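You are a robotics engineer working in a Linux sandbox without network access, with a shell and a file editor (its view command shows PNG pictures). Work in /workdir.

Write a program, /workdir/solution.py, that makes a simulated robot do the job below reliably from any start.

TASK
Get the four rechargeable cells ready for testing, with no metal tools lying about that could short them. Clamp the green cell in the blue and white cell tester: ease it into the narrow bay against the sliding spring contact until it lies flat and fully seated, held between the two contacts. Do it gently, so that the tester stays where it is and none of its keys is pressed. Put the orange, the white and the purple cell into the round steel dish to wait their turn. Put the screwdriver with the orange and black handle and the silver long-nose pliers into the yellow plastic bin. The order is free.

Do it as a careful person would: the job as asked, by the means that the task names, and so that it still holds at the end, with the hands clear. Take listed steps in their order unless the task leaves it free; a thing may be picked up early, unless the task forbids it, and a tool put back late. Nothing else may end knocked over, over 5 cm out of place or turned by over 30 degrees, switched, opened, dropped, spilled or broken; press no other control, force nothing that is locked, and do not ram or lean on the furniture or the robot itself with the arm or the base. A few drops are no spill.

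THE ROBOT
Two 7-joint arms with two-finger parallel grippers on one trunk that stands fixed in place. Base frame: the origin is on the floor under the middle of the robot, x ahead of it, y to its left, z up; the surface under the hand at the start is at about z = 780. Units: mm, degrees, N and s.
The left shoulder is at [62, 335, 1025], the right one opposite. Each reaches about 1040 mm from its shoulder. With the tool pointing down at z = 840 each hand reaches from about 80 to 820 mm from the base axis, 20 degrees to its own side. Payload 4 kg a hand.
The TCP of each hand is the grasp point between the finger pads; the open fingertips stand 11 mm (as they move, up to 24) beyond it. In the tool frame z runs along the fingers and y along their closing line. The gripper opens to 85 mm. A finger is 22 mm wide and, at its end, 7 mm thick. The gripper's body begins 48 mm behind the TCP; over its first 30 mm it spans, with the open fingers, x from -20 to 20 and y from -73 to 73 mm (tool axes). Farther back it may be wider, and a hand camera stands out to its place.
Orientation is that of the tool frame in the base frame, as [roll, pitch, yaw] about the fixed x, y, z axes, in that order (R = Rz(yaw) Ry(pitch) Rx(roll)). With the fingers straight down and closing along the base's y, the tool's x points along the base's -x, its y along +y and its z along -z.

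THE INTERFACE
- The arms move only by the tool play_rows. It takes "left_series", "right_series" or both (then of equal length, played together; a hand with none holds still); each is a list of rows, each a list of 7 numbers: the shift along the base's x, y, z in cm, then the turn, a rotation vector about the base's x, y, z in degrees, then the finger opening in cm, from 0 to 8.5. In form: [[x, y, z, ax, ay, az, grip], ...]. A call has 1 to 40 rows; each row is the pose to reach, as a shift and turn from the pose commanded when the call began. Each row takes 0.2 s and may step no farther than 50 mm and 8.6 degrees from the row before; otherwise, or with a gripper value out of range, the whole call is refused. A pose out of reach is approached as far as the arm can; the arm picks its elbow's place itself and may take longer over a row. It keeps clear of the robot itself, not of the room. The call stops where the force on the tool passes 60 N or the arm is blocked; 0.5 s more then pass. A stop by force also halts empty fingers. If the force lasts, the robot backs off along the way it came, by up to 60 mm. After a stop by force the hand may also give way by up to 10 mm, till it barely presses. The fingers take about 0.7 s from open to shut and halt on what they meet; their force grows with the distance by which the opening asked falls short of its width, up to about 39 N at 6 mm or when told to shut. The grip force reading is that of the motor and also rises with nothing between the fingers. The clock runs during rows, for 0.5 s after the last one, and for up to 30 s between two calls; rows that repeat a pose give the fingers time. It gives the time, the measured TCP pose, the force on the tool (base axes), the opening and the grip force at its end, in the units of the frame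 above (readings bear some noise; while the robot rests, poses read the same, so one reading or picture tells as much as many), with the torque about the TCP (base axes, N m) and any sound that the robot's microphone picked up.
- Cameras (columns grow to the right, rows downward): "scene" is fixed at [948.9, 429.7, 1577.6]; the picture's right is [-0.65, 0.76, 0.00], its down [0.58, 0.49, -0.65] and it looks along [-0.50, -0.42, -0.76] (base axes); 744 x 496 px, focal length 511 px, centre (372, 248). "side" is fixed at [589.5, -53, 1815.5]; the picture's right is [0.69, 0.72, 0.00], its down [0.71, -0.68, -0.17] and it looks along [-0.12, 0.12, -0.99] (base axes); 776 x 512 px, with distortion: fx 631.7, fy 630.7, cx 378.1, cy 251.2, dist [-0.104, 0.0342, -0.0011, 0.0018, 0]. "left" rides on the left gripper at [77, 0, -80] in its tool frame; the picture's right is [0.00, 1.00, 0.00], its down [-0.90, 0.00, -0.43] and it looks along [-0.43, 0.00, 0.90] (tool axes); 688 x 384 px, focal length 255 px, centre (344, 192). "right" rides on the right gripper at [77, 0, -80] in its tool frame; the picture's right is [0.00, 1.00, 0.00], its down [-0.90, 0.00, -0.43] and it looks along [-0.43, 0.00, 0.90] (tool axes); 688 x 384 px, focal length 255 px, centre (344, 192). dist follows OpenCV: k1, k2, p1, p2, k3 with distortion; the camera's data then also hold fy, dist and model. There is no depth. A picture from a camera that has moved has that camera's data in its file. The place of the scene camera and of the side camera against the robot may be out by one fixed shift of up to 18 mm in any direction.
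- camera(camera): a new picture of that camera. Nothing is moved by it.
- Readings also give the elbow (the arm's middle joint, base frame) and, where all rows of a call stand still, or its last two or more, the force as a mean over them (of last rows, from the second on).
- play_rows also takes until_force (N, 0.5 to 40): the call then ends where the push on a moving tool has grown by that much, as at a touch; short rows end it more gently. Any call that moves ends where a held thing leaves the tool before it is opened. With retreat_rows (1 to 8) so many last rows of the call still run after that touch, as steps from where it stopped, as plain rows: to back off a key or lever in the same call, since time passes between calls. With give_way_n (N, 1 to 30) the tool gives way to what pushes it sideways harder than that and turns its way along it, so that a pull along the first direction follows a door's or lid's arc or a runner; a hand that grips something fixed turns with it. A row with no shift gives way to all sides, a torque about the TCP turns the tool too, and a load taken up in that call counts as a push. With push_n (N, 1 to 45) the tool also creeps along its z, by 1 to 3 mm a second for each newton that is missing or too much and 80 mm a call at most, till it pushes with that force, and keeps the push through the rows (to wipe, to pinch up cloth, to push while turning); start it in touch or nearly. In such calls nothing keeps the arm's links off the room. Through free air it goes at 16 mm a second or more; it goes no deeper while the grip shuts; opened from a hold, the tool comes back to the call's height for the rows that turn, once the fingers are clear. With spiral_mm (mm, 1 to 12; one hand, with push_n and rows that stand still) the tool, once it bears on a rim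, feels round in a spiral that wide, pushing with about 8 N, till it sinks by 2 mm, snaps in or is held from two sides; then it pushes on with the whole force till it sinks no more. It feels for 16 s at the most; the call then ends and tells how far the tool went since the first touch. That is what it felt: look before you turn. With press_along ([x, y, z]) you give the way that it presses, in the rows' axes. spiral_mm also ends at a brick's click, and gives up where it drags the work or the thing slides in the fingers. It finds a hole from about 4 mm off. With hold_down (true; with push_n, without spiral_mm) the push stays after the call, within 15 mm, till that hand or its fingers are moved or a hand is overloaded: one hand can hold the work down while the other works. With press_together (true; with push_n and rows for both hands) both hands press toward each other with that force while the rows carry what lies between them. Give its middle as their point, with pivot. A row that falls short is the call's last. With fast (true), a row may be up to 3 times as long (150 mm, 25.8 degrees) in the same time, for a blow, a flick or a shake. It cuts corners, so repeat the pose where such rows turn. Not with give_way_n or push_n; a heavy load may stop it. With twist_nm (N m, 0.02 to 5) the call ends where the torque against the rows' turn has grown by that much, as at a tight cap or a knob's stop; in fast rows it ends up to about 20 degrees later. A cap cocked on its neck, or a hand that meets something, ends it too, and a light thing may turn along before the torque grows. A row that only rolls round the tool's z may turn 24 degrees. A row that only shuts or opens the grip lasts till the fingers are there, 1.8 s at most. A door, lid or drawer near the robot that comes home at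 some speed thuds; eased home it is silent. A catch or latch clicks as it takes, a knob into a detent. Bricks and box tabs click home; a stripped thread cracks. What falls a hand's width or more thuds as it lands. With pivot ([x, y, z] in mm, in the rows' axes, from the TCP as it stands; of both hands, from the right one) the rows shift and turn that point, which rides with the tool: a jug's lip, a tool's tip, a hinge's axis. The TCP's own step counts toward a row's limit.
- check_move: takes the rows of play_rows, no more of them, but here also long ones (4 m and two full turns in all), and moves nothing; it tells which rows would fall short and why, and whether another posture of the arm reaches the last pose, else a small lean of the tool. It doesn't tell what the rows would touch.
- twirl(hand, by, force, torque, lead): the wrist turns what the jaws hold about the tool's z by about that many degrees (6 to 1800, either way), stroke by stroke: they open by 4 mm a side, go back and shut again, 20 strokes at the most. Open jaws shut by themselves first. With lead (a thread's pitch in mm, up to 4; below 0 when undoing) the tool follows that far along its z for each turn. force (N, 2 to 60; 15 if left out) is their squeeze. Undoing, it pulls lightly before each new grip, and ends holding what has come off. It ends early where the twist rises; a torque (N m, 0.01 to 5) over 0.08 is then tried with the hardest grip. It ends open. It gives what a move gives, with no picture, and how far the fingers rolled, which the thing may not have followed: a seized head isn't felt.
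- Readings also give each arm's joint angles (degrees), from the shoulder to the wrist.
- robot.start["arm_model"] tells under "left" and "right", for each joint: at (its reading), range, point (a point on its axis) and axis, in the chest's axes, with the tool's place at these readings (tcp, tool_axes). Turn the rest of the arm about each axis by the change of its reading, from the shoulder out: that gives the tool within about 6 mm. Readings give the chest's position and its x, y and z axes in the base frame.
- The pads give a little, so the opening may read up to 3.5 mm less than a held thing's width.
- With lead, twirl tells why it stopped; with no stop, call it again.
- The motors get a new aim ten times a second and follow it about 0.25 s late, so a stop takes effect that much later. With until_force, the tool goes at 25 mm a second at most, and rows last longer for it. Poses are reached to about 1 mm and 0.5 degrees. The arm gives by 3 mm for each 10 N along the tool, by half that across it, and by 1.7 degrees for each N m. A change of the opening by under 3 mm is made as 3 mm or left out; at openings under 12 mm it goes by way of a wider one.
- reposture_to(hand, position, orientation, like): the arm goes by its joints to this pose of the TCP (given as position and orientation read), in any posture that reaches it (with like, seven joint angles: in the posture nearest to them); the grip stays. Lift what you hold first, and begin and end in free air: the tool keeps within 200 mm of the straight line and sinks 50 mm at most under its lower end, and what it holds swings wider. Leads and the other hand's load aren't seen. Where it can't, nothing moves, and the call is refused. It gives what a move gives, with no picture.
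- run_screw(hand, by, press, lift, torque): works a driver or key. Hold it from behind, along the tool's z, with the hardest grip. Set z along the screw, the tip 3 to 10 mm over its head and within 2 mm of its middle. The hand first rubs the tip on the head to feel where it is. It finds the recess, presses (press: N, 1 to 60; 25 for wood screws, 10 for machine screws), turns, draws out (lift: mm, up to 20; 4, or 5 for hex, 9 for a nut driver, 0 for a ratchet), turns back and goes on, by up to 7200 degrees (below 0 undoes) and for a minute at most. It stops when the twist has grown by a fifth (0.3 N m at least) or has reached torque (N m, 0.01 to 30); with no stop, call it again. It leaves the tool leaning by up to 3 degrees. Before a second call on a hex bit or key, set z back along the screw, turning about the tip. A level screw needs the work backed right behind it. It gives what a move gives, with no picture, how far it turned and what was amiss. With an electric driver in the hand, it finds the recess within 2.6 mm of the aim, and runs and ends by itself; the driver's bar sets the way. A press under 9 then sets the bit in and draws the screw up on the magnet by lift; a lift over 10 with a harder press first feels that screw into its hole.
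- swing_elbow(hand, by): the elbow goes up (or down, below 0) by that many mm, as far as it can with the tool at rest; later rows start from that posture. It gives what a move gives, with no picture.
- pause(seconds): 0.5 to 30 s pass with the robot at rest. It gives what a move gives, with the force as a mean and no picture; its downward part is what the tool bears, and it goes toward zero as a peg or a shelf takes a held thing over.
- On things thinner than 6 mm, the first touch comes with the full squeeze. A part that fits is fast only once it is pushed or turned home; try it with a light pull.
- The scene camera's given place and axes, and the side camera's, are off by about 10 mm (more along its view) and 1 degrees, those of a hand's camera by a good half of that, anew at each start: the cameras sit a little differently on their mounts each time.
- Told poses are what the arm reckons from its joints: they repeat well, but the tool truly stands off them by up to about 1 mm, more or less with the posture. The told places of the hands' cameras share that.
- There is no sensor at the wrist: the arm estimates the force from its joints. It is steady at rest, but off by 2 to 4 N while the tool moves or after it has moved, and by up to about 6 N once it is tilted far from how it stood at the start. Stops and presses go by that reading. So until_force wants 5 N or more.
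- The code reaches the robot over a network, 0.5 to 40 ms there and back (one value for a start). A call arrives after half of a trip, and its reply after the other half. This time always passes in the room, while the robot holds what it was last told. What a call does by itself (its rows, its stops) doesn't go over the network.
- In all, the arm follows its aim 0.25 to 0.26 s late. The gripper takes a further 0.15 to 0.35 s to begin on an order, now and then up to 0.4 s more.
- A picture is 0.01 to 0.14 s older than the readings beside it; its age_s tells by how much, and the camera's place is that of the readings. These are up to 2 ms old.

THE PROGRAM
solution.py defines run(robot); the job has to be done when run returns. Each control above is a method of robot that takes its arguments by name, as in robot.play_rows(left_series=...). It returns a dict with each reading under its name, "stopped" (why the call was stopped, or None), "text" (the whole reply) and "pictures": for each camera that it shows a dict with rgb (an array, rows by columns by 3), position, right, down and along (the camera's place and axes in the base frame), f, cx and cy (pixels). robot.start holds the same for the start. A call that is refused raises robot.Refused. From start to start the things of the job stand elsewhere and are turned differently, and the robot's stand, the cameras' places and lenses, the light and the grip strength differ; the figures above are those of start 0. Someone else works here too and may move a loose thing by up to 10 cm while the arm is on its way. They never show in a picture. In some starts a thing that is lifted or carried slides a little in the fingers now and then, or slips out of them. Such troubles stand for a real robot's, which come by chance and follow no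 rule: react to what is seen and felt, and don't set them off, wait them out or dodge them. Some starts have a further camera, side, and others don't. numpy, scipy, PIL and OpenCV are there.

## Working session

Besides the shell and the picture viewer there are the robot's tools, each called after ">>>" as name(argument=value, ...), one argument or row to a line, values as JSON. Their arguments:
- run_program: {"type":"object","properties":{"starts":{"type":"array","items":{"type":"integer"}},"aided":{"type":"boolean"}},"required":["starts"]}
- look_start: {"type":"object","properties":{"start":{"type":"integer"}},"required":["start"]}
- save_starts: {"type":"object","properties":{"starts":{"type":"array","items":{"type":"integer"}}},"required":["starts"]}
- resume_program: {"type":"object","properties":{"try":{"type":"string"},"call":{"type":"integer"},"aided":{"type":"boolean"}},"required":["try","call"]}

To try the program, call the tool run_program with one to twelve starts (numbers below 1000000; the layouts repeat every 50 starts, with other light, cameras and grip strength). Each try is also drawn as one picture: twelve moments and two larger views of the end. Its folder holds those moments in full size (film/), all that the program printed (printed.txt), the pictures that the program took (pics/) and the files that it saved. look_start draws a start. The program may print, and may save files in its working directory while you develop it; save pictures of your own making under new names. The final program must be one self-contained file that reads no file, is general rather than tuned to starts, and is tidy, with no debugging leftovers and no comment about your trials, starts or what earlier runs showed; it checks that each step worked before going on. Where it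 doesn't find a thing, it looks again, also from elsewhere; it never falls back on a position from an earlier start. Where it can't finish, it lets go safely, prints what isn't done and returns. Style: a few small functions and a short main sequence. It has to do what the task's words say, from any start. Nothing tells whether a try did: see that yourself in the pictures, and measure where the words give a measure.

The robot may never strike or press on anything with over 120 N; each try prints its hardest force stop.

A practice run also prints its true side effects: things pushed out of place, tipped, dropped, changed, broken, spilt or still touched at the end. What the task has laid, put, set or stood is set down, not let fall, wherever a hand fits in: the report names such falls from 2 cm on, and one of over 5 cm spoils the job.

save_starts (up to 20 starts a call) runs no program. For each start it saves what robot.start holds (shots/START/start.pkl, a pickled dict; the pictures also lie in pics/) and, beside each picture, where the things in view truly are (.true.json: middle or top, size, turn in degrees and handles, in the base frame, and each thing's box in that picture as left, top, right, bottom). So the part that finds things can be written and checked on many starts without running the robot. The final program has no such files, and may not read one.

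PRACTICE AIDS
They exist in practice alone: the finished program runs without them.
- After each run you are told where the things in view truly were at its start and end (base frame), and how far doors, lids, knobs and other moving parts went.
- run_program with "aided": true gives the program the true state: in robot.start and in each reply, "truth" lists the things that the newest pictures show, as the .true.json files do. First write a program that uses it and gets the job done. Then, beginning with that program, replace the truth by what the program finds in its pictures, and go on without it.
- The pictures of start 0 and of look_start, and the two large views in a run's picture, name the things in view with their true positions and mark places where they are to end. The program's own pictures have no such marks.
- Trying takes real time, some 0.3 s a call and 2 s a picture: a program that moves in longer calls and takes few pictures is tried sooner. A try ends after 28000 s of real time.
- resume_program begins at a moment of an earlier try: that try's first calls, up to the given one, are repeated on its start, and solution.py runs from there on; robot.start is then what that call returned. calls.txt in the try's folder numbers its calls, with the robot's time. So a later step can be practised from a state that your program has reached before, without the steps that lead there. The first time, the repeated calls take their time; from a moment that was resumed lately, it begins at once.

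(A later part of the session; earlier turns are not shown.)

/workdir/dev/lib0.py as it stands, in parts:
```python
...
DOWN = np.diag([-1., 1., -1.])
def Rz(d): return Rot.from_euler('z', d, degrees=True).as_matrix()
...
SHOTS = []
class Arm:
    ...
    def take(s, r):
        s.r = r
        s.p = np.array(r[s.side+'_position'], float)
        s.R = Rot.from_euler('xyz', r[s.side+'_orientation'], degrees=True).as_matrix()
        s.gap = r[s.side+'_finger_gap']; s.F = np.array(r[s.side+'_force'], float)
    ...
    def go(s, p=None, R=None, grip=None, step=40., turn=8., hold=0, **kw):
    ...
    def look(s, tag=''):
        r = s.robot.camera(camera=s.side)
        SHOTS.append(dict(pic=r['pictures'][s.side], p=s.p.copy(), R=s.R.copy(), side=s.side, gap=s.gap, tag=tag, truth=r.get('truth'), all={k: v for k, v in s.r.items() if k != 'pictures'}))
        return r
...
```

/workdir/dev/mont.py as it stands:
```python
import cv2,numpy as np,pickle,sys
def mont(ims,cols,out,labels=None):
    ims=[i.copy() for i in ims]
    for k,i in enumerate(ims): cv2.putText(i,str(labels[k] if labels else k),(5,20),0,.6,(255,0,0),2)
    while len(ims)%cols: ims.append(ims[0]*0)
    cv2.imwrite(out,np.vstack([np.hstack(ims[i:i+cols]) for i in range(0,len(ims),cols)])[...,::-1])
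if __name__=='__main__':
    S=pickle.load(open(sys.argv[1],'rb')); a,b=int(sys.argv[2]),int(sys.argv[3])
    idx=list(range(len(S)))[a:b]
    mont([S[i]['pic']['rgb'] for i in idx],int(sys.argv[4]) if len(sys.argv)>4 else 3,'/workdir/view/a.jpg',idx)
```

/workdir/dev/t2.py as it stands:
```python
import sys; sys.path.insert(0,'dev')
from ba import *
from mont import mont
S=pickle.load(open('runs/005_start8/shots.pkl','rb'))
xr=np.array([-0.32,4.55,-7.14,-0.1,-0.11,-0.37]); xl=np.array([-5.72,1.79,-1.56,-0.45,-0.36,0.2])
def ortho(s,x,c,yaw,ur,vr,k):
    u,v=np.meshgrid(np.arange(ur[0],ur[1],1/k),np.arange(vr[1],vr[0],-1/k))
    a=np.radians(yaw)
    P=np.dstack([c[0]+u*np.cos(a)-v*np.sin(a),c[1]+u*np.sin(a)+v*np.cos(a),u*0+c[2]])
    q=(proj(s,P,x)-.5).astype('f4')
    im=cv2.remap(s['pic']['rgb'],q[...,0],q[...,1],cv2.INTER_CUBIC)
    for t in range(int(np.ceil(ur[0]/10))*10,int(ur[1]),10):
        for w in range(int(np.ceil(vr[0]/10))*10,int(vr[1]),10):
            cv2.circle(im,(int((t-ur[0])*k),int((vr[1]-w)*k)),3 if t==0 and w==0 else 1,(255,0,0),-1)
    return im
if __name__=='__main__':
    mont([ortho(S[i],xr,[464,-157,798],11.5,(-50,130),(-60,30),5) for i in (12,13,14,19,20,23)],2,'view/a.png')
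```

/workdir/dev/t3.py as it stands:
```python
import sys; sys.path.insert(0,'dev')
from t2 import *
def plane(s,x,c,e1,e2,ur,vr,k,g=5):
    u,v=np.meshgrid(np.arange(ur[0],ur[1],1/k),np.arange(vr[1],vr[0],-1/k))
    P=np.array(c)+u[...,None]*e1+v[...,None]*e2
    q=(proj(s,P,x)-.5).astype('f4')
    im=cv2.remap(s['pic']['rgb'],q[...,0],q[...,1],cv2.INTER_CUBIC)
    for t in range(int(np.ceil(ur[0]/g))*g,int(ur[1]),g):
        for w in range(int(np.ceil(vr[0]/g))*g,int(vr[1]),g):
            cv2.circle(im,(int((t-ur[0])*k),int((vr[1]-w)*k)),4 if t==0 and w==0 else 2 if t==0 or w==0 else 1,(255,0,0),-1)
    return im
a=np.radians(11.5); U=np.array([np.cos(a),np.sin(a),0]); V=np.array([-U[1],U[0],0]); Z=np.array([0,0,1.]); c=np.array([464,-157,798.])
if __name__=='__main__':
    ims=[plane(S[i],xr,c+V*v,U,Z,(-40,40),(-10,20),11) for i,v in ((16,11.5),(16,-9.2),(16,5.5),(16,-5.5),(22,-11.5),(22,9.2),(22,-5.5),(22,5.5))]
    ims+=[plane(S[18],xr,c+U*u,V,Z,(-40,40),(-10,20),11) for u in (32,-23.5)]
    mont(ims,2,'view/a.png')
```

View /workdir/view/a.png

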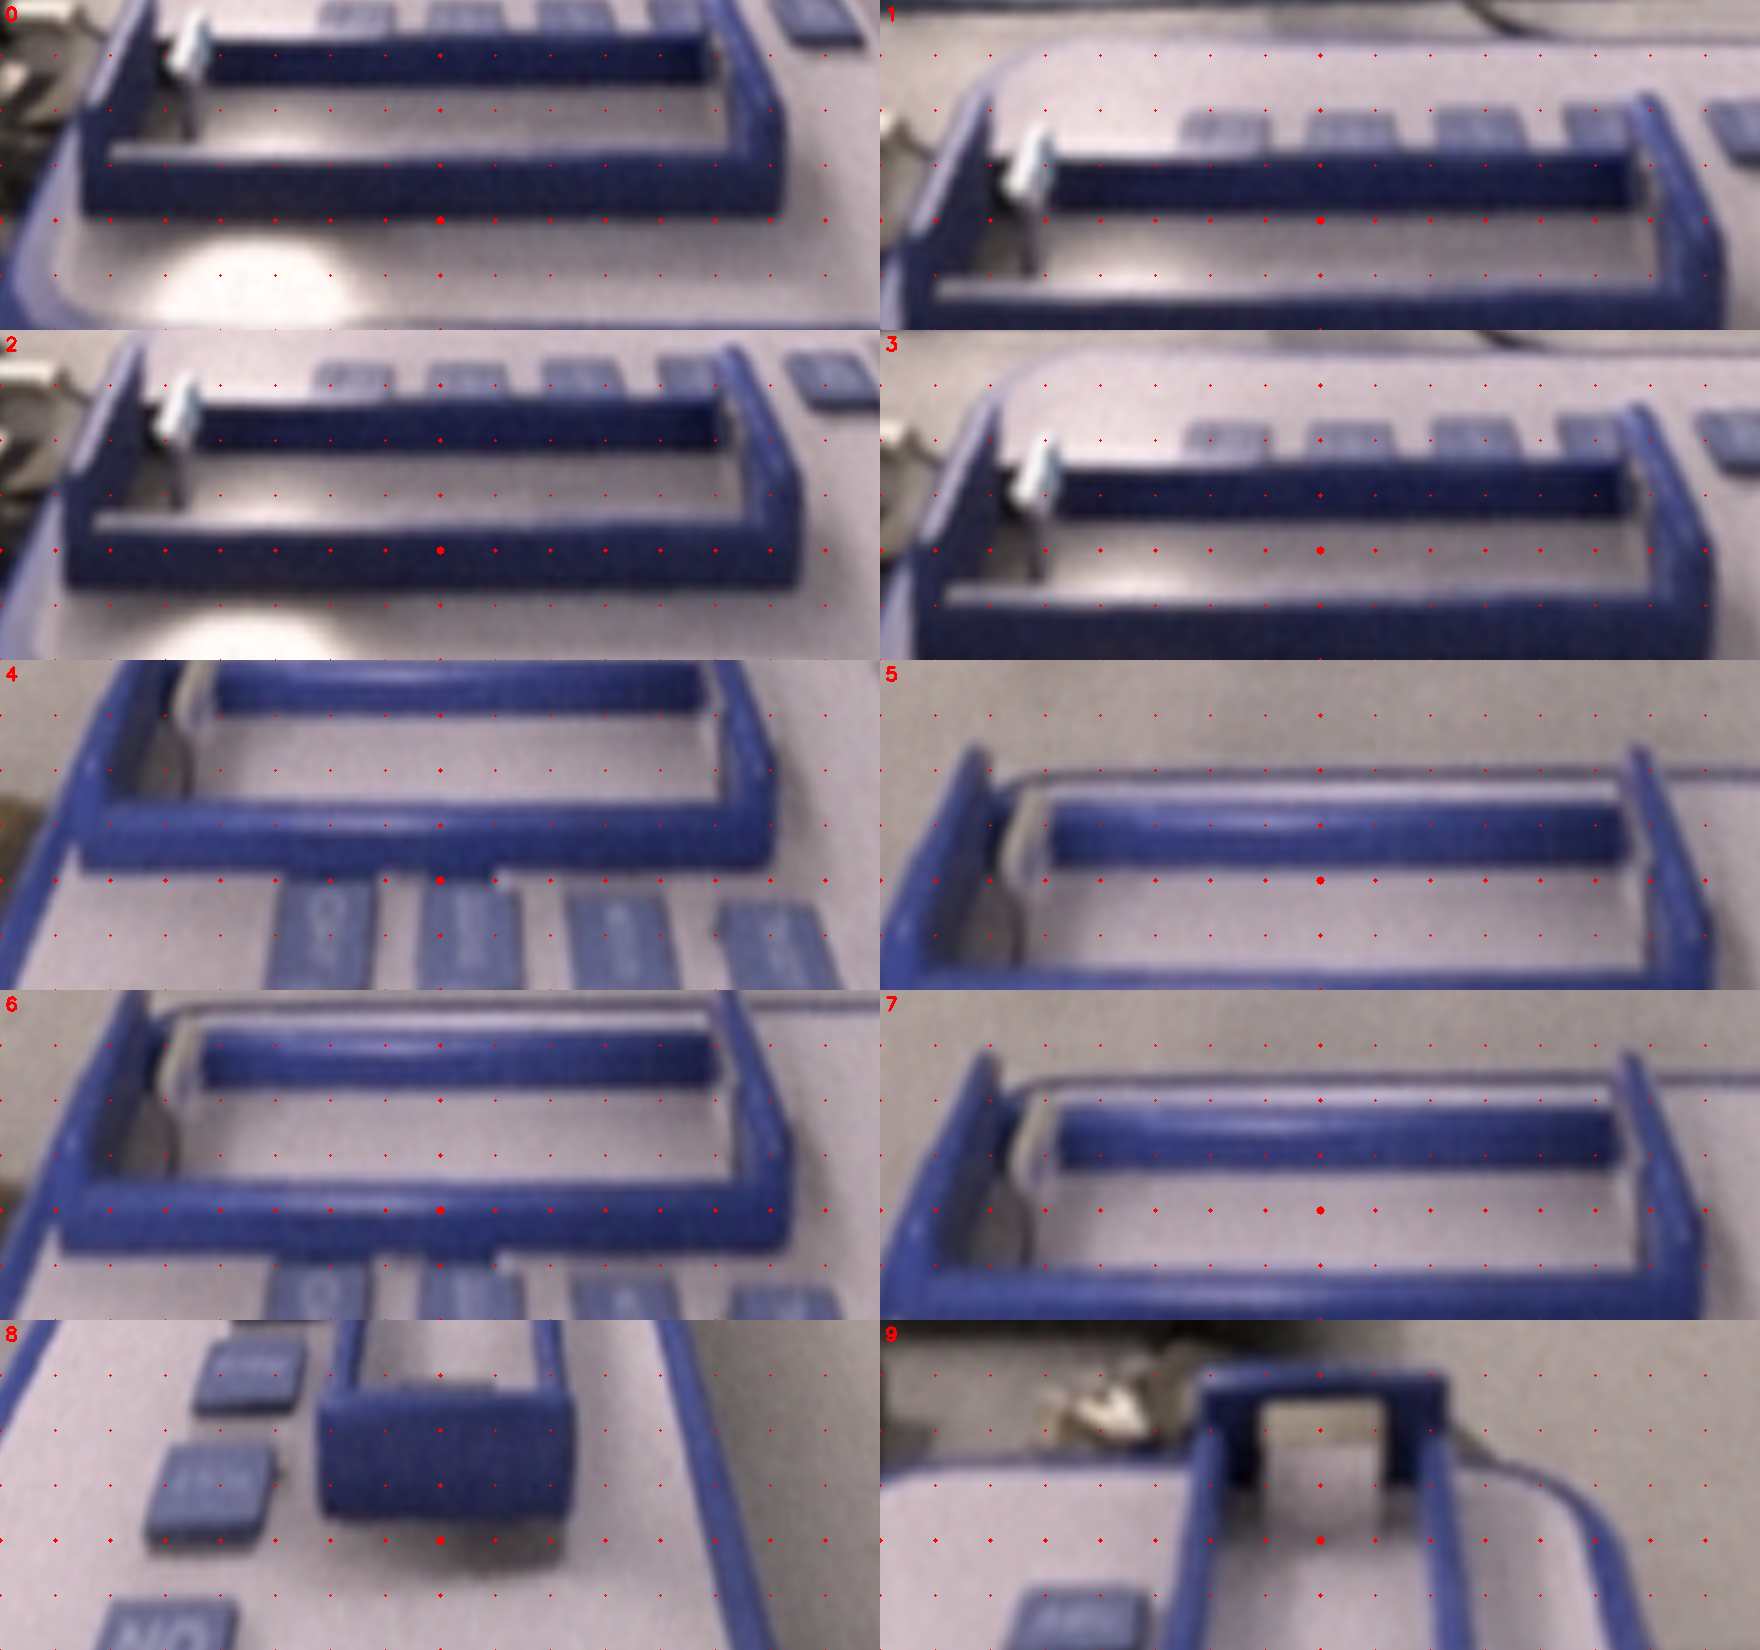

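```bash
cd /workdir; cat > dev/t4.py <<'E'
import sys; sys.path.insert(0,'dev')
from t3 import *
X=np.array([1.,0,0]);Y=np.array([0,1.,0])
ims=[plane(S[i],xl,[385,165,z],X,Y,(-135,135),(-90,90),3.3,10) for i,z in ((0,905),(2,905),(1,905),(2,783),(0,783),(2,845))]
mont(ims,2,'view/a.png')
a=np.radians(160);  ims=[plane(S[i],xl,[768,114,785],np.array([-np.sin(a),np.cos(a),0]),-np.array([np.cos(a),np.sin(a),0]),(-85,85),(-45,45),5.2,10) for i in (8,9)]
a=np.radians(-10);  ims+=[plane(S[i],xl,[580,10,795],np.array([np.cos(a),np.sin(a),0]),np.array([-np.sin(a),np.cos(a),0]),(-85*1.3,85*1.3),(-45*1.3,45*1.3),4,10) for i in (10,11)]
ims+=[plane(S[i],xl,[612,168,z],X,Y,(-85*2,85*2),(-45*2,45*2),2.6,10) for i,z in ((6,822),(6,782))]
mont([i[:466,:883] for i in ims],2,'view/b.png')
E
python3 dev/t4.py
```

```text
(no output)
```

View /workdir/view/a.png

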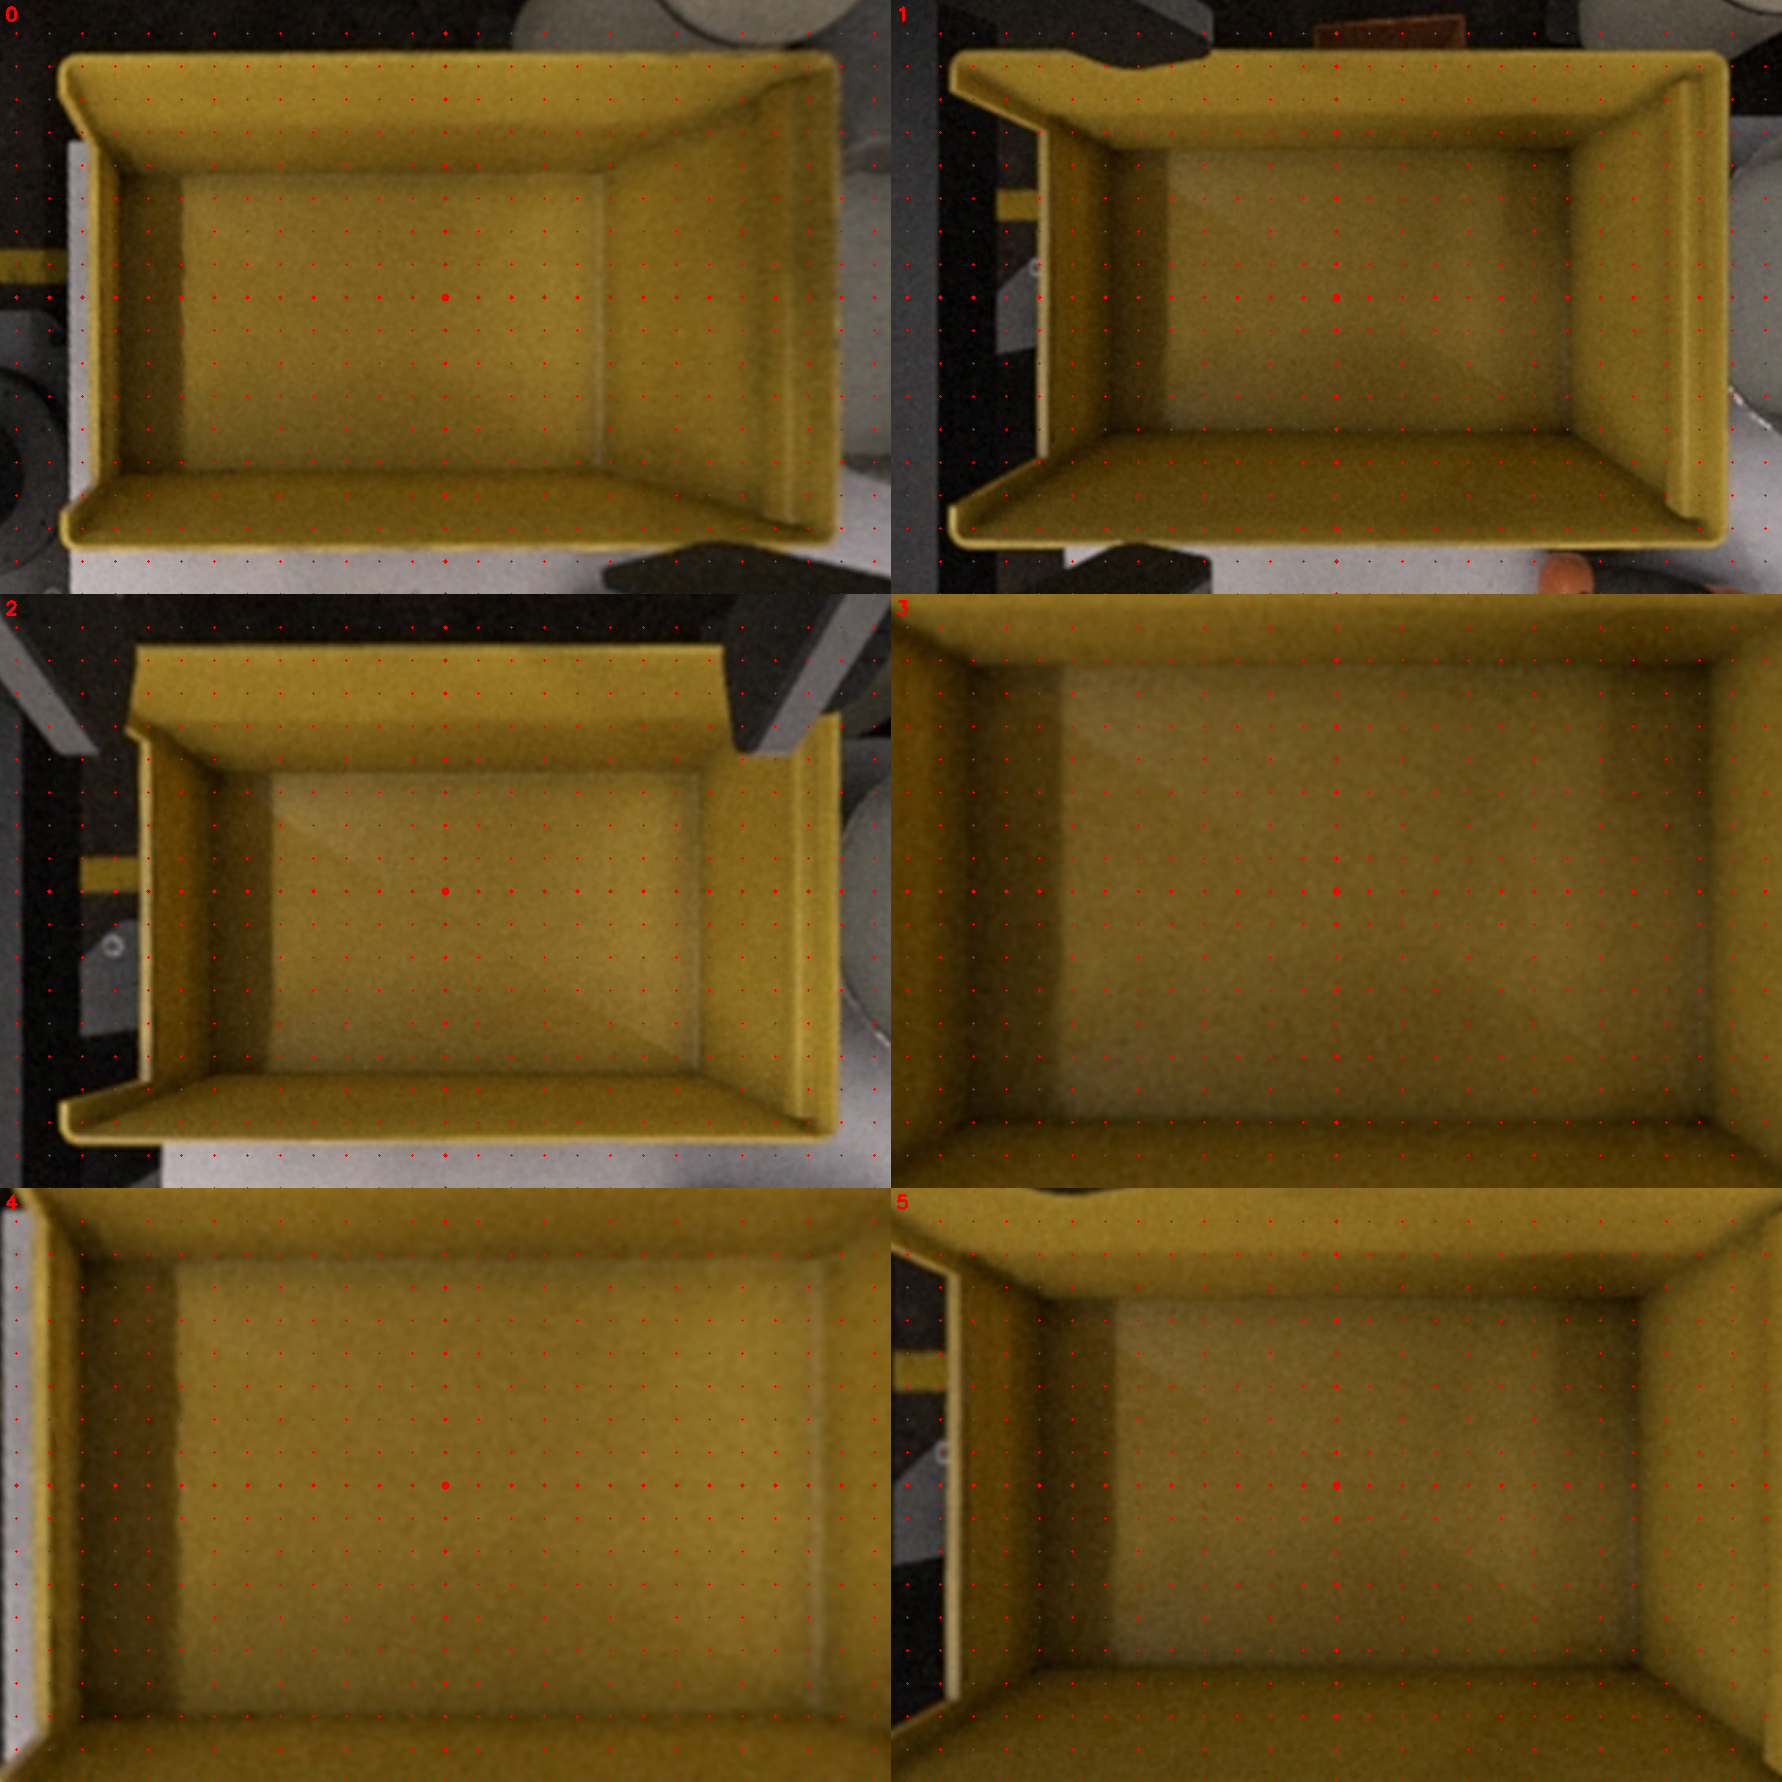

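View /workdir/view/b.png

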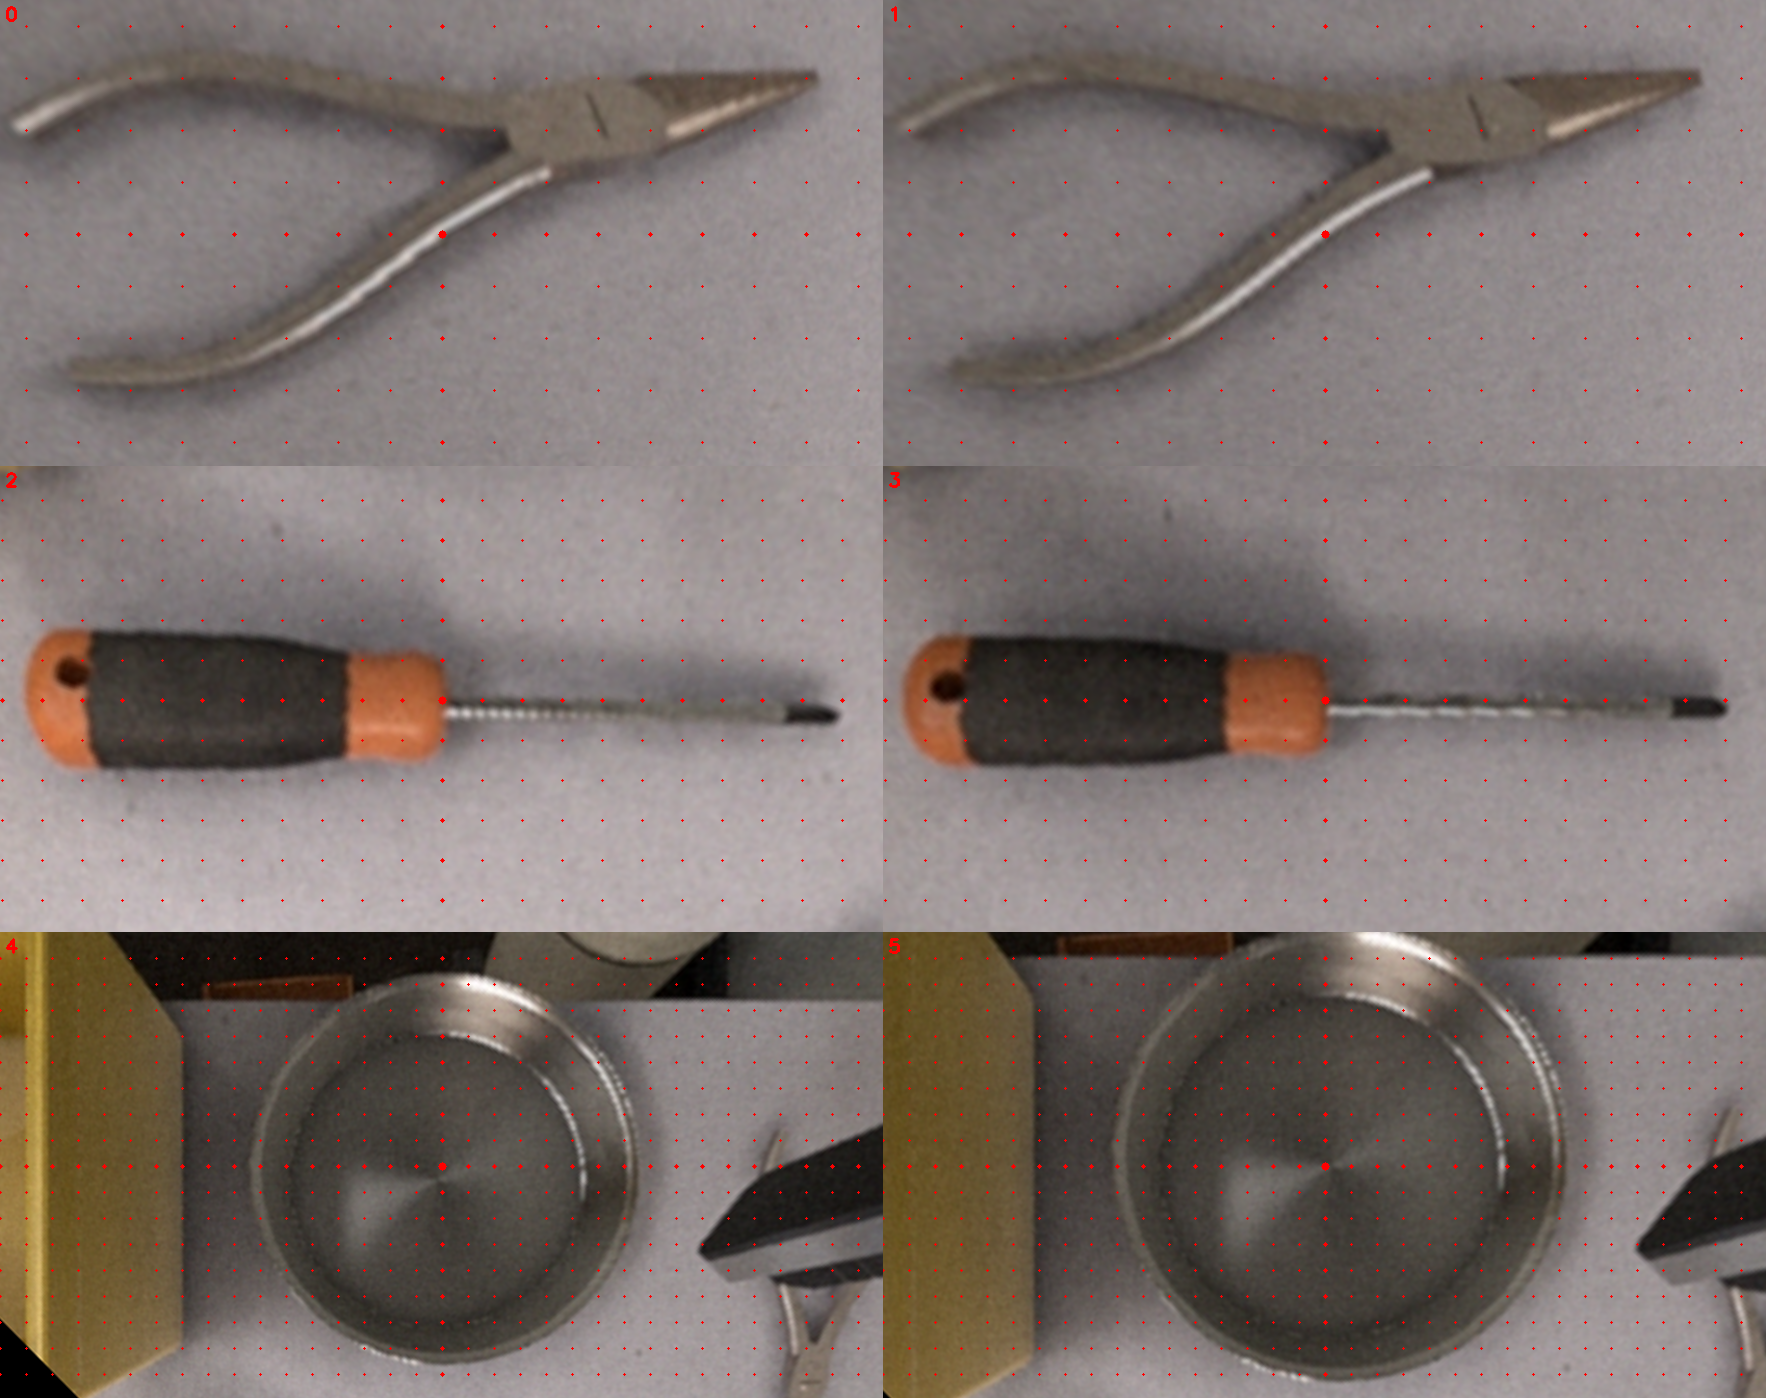

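```bash
cd /workdir; cat >> dev/lib0.py <<'E'
    def hop(s, p, R):
        sg = 1 if s.side == 'left' else -1
        w = np.array(p) - R[:, 2]*310
        az = np.degrees(np.arctan2(w[1] - sg*335, w[0] - 62)); yaw = np.degrees(np.arctan2(-R[1, 0], -R[0, 0]))
        j7 = np.clip((sg*(az - yaw)) % 360 - 180, -155, 155)
        r = s.robot.reposture_to(hand=s.side, position=[float(v) for v in p], orientation=[float(v) for v in Rot.from_matrix(R).as_euler('xyz', degrees=True)], like=[float(-sg*az), 30, 0, 80, 0, 70, float(j7)])
        s.take(r); s.cp, s.cR = np.array(p, float), R
        print('hop', r['time_s'], s.p - p, r[s.side+'_joint angles'], j7)
def tru(r, *names):
    return {t['name']: (t.get('centre'), t.get('yaw'), t.get('tilt'), t.get('now'), t.get('foot_top_z')) for t in r['truth'] if any(n in t['name'] for n in names)}
E
cat dev/lib0.py > solution.py; cat >> solution.py <<'E'
def run(robot):
    T = {t['name']: t for t in robot.start['truth']}
    L, A = Arm(robot, 'left'), Arm(robot, 'right')
    bay = np.array(T['cell tester bay']['top']); g = T['green rechargeable cell']; c = np.array(g['centre'])
    L.hop([250, 450, 1150], Rz(90) @ DOWN)
    yaw = g['yaw'] + 90
    for y in (yaw - 180, yaw):
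        A.hop(c + [0, 0, 200], Rz(y) @ DOWN)
        A.go(c + [0, 0, 130]); A.look()
        A.go(c + [0, 0, 60], grip=30); A.look()
        if y != yaw: A.go(c + [0, 0, 200])
    A.go(c + [0, 0, 20.5], step=15, hold=1); print(A.p, A.F); A.look()
    r = A.go(grip=0); print(A.p, A.gap, A.F, r['right_grasp_force']); r = A.look(); print(tru(r, 'green'))
    A.go(c + [0, 0, 200]); r = A.look(); print(A.p, A.gap, tru(r, 'green'))
    A.hop(bay + [0, 0, 200], Rz(11.5-180) @ DOWN)
    A.go(bay + [0, 0, 60]); r = A.look(); print(A.p, A.gap, tru(r, 'green', 'spring', 'white cell tester'))
    pickle.dump(SHOTS, open('shots.pkl', 'wb'))
E
```

```text
(no output)
```

>>> run_program(
  starts=[8],
  aided=true,
)

```text
start 8: the program ran to its end; ended at 42 s after 21 calls; force stops 0; side effects: green cell is still touched; picture: runs/006_start8/film.png
truly, at the start (base frame, mm): green rechargeable cell middle [320.0, -29.0, 787.0], turned -156.0 degrees; cell tester bay top [464.0, -157.0, 798.0], turned -78.0 degrees; orange rechargeable cell middle [310.0, -80.0, 787.0], turned -90.0 degrees; steel parts dish middle [612.0, 168.0, 801.0], turned 10.0 degrees; white rechargeable cell middle [661.0, -93.0, 787.0], turned 129.0 degrees; purple rechargeable cell middle [436.0, -53.0, 787.0], turned -96.0 degrees; cross screwdriver middle [580.0, 10.0, 795.0], turned -10.0 degrees; hardware bin middle [385.0, 165.0, 842.0], turned -90.0 degrees; long-nose pliers middle [768.0, 114.0, 783.0], turned 160.0 degrees; tester off button middle [458.0, -179.0, 800.0], slid to -0.0 (shut 0.0, open 2.0); tester zero button middle [470.0, -176.0, 800.0], slid to -0.0 (shut 0.0, open 2.0); shielding bag with spare parts middle [406.0, -180.0, 786.0], turned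 -90.0 degrees; tester hold button middle [482.0, -175.0, 800.0], slid to -0.0 (shut 0.0, open 2.0); inlet wire middle [364.0, -293.0, 817.0]; mains fan rotor middle [323.0, -253.0, 800.0], turned to -0.0 degrees (shut 0.0, open 360.0); tester test button middle [495.0, -173.0, 800.0], slid to -0.0 (shut 0.0, open 2.0)
truly, at the end (base frame, mm): green rechargeable cell middle [464.0, -157.0, 837.0], turned 101.0 degrees; cell tester bay top [464.0, -157.0, 798.0], turned -78.0 degrees; orange rechargeable cell middle [310.0, -80.0, 787.0], turned -90.0 degrees; steel parts dish middle [612.0, 168.0, 801.0], turned 10.0 degrees; white rechargeable cell middle [661.0, -93.0, 787.0], turned 129.0 degrees; purple rechargeable cell middle [436.0, -53.0, 787.0], turned -96.0 degrees; cross screwdriver middle [580.0, 10.0, 795.0], turned -10.0 degrees; hardware bin middle [385.0, 165.0, 842.0], turned -90.0 degrees; long-nose pliers middle [768.0, 114.0, 783.0], turned 160.0 degrees; tester zero button middle [470.0, -176.0, 800.0], slid to -0.0 (shut 0.0, open 2.0); tester off button middle [458.0, -179.0, 800.0], slid to -0.0 (shut 0.0, open 2.0); tester hold button middle [482.0, -175.0, 800.0], slid to -0.0 (shut 0.0, open 2.0); tester test button middle [495.0, -173.0, 800.0], slid to -0.0 (shut 0.0, open 2.0); tester on button middle [509.0, -171.0, 800.0], slid to -0.0 (shut 0.0, open 2.0); blue and white cell tester middle [505.0, -160.0, 795.0], turned -90.0 degrees; shielding bag with spare parts middle [406.0, -180.0, 786.0], turned -90.0 degrees
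truly, parts that move: tester off button slides from 0 (shut) to 2 (open) mm: -0 at the start, -0 to -0 on the way, -0 at the end; tester zero button slides from 0 (shut) to 2 (open) mm: -0 at the start, -0 to -0 on the way, -0 at the end; tester hold button slides from 0 (shut) to 2 (open) mm: -0 at the start, -0 to -0 on the way, -0 at the end; mains fan rotor turns from 0 (shut) to 360 (open) degrees: -0 at the start, -0 to -0 on the way, -0 at the end; tester test button slides from 0 (shut) to 2 (open) mm: -0 at the start, -0 to -0 on the way, -0 at the end; tester on button slides from 0 (shut) to 2 (open) mm: -0 at the start, -0 to -0 on the way, -0 at the end
hop 2.4 [-0.8  0.   0.4] [-30.0, -12.5, 2.0, 98.1, 0.3, 94.2, 122.0] 121.45421426012933
hop 16.4 [0.1 0.2 0.2] [36.1, 16.8, -16.8, 98.8, 5.4, 65.4, -120.7] -115.86451443776053
hop 30.0 [ 0.1 -0.3 -0.1] [33.2, 17.1, -20.6, 98.8, 6.6, 65.4, 58.3] 64.13548556223947
[320.  -29.2 807.5] [ 1.2 -0.9  1.9]
[319.9 -29.3 807.6] 14.1 [ 1.  -1.1  2.3] 35.8
{'green rechargeable cell': ([319.0, -29.0, 787.0], -156.0, 0, None, [780.0, 794.0])}
[319.9 -29.5 987.2] 14.1 {'green rechargeable cell': ([319.0, -29.0, 967.0], -156.0, 0, None, [960.0, 974.0])}
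hop 40.7 [-0.1  0.  -0.4] [20.0, 20.5, -4.1, 90.5, 1.5, 69.2, -13.1] -12.38309533553661
[ 464.3 -157.3  857.8] 14.1 {'green rechargeable cell': ([464.0, -157.0, 837.0], 101.0, 0, None, [830.0, 845.0]), 'blue and white cell tester': ([505.0, -160.0, 795.0], -90.0, 0, None, [780.0, 809.0])}
```

```bash
cd /workdir; cat runs/006_start8/calls.txt | tr '\n' ';'; python3 - <<'E'
import sys; sys.path.insert(0,'/workdir/dev')
from mont import *
S=pickle.load(open('/workdir/runs/006_start8/shots.pkl','rb'))
mont([cv2.resize(s['pic']['rgb'][y:y+150,284:404],None,fx=4,fy=4,interpolation=cv2.INTER_CUBIC) for s,y in zip(S,(100,130,100,130,170,170,170,150))],4,'/workdir/view/a.jpg')
E
```

```text
1 2.4 s reposture_to;2 16.4 s reposture_to;3 17.3 s play_rows;4 17.3 s camera;5 18.8 s play_rows;6 18.8 s camera;7 20.2 s play_rows;8 30.0 s reposture_to;9 30.9 s play_rows;10 30.9 s camera;11 31.9 s play_rows;12 31.9 s camera;13 33.2 s play_rows;14 33.2 s camera;15 34.5 s play_rows;16 34.6 s camera;17 36.3 s play_rows;18 36.3 s camera;19 40.7 s reposture_to;20 42.0 s play_rows;21 42.0 s camera;
```

View /workdir/view/a.jpg

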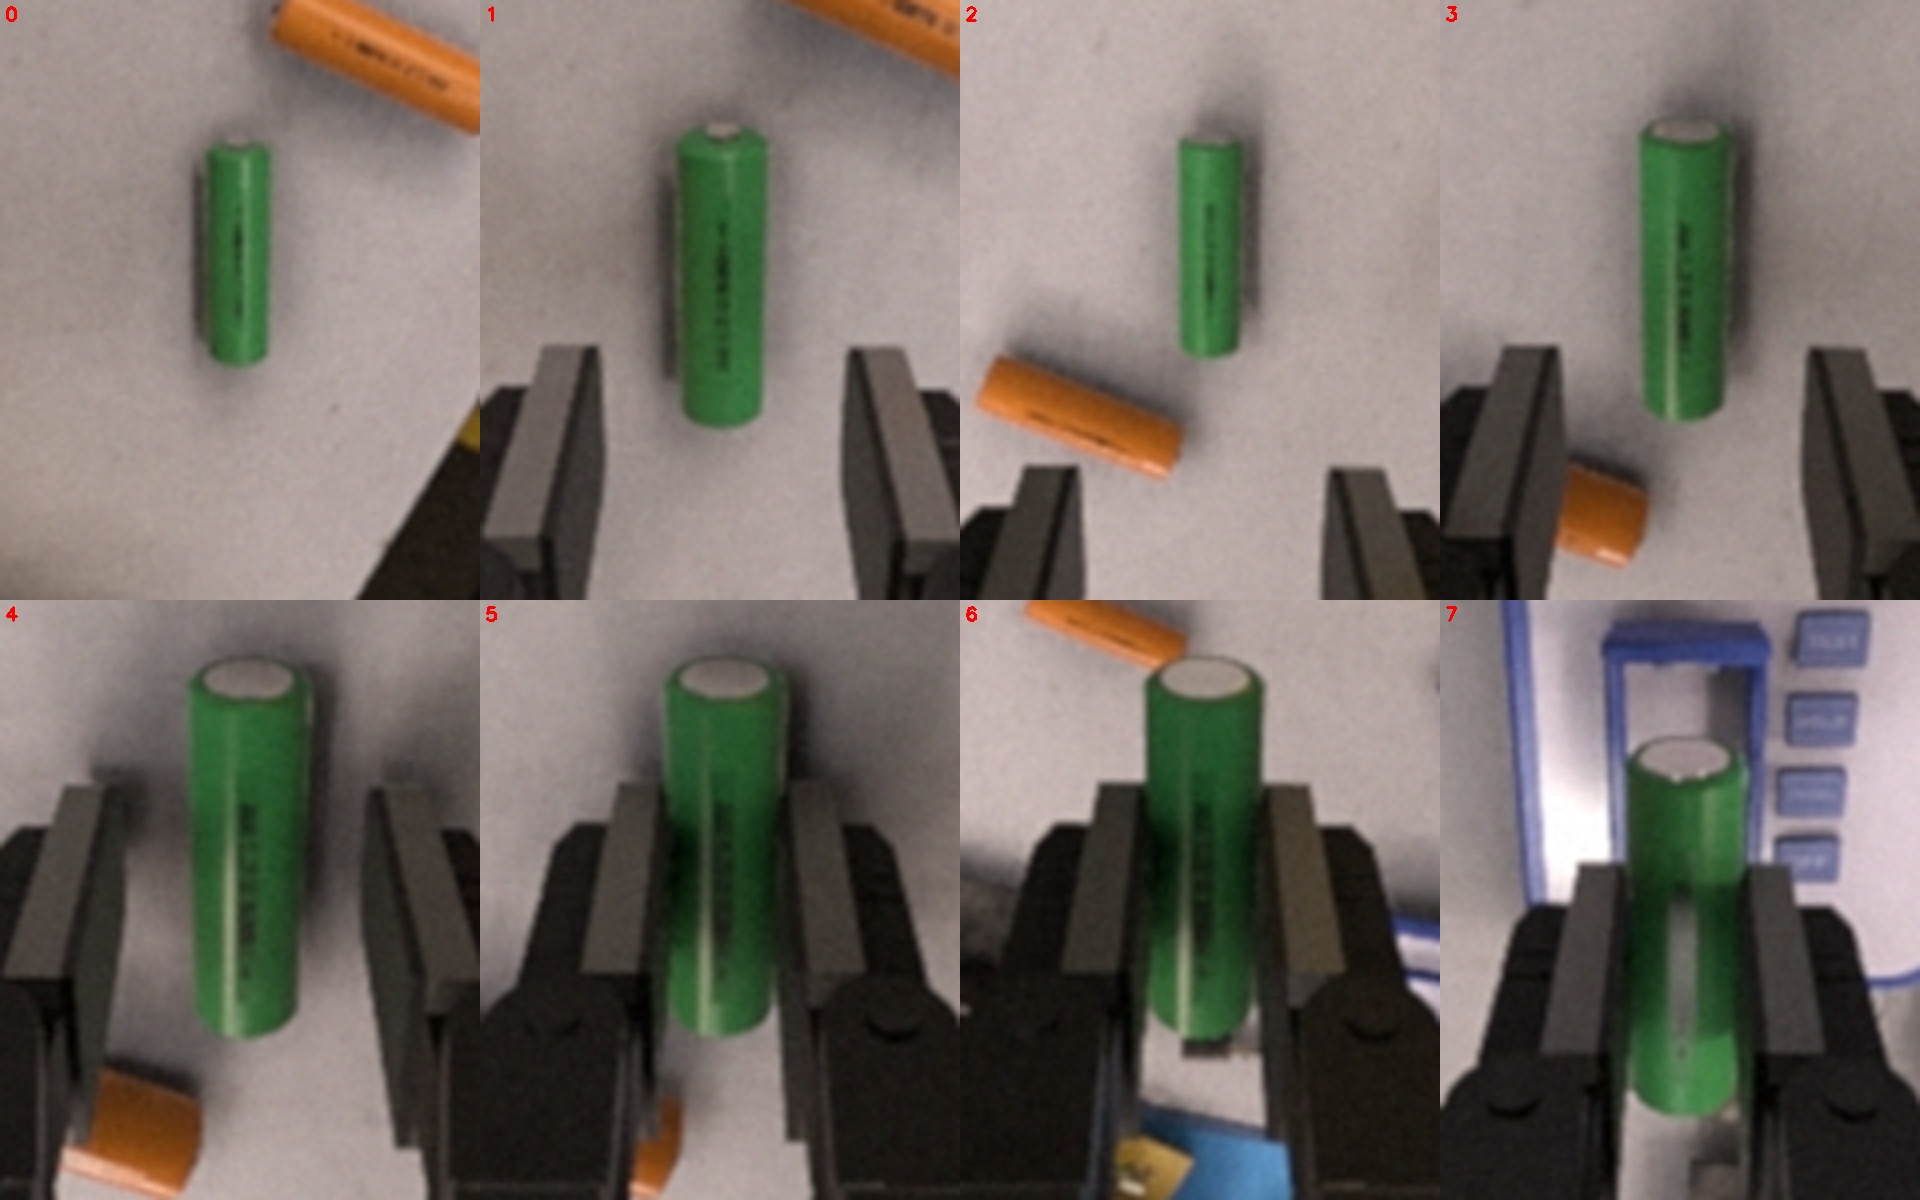

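```bash
cd /workdir; cat dev/lib0.py > solution.py; cat >> solution.py <<'E'
def run(robot):
    T = {t['name']: t for t in robot.start['truth']}
    L, A = Arm(robot, 'left'), Arm(robot, 'right')
    bay = np.array(T['cell tester bay']['top']); g = T['green rechargeable cell']; c = np.array(g['centre'])
    L.hop([250, 450, 1150], Rz(90) @ DOWN)
    y = g['yaw'] - 90
    A.hop(c + [0, 0, 200], Rz(y) @ DOWN)
    A.go(c + [0, 0, 60], grip=30)
    A.go(c + [0, 0, 20.5], step=15, hold=1)
    A.go(grip=0); A.look()
    A.go(c + [0, 0, 200])
    R0 = Rz(11.5-180) @ DOWN
    A.hop(bay + [0, 0, 200], R0)
    U, V = Rz(11.5)[:, 0], Rz(11.5)[:, 1]
    def cell(u, z, tilt, look=True, **kw):
        R = Rot.from_rotvec(V*tilt, degrees=True).as_matrix() @ R0
        A.go(bay + U*u + [0, 0, z] - R[:, 2]*20.5, R, hold=3, **kw)
        q = A.p + A.R[:, 2]*20.5 - bay
        print((u, z, tilt), 'at', np.round([q@U, q@V, q[2]], 1), 'F', np.round([A.F@U, A.F@V, A.F[2]], 1), A.gap, end=' ')
        if look:
            A.look(); r = robot.camera(camera='scene')
            print(tru(r, 'green', 'spring', 'white cell tester'), end='')
        print()
    cell(0, 30, -15)
    cell(3.5, 20, -15, step=5)
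    cell(3.5, 15, -15, step=2)
    for u in (2.5, 1.5, .5, -.5, -1.5, -2.5, -3.5, 3.5): cell(u, 15, -15, step=1)
    cell(3.5, 30, -15, look=False)
    cell(-2, 30, 15, look=False)
    cell(-2, 15, 15, step=3)
    for u in (-1, 0, 1, 2, 3, 4): cell(u, 15, 15, step=1)
    pickle.dump(SHOTS, open('shots.pkl', 'wb'))
E
```

```text
(no output)
```

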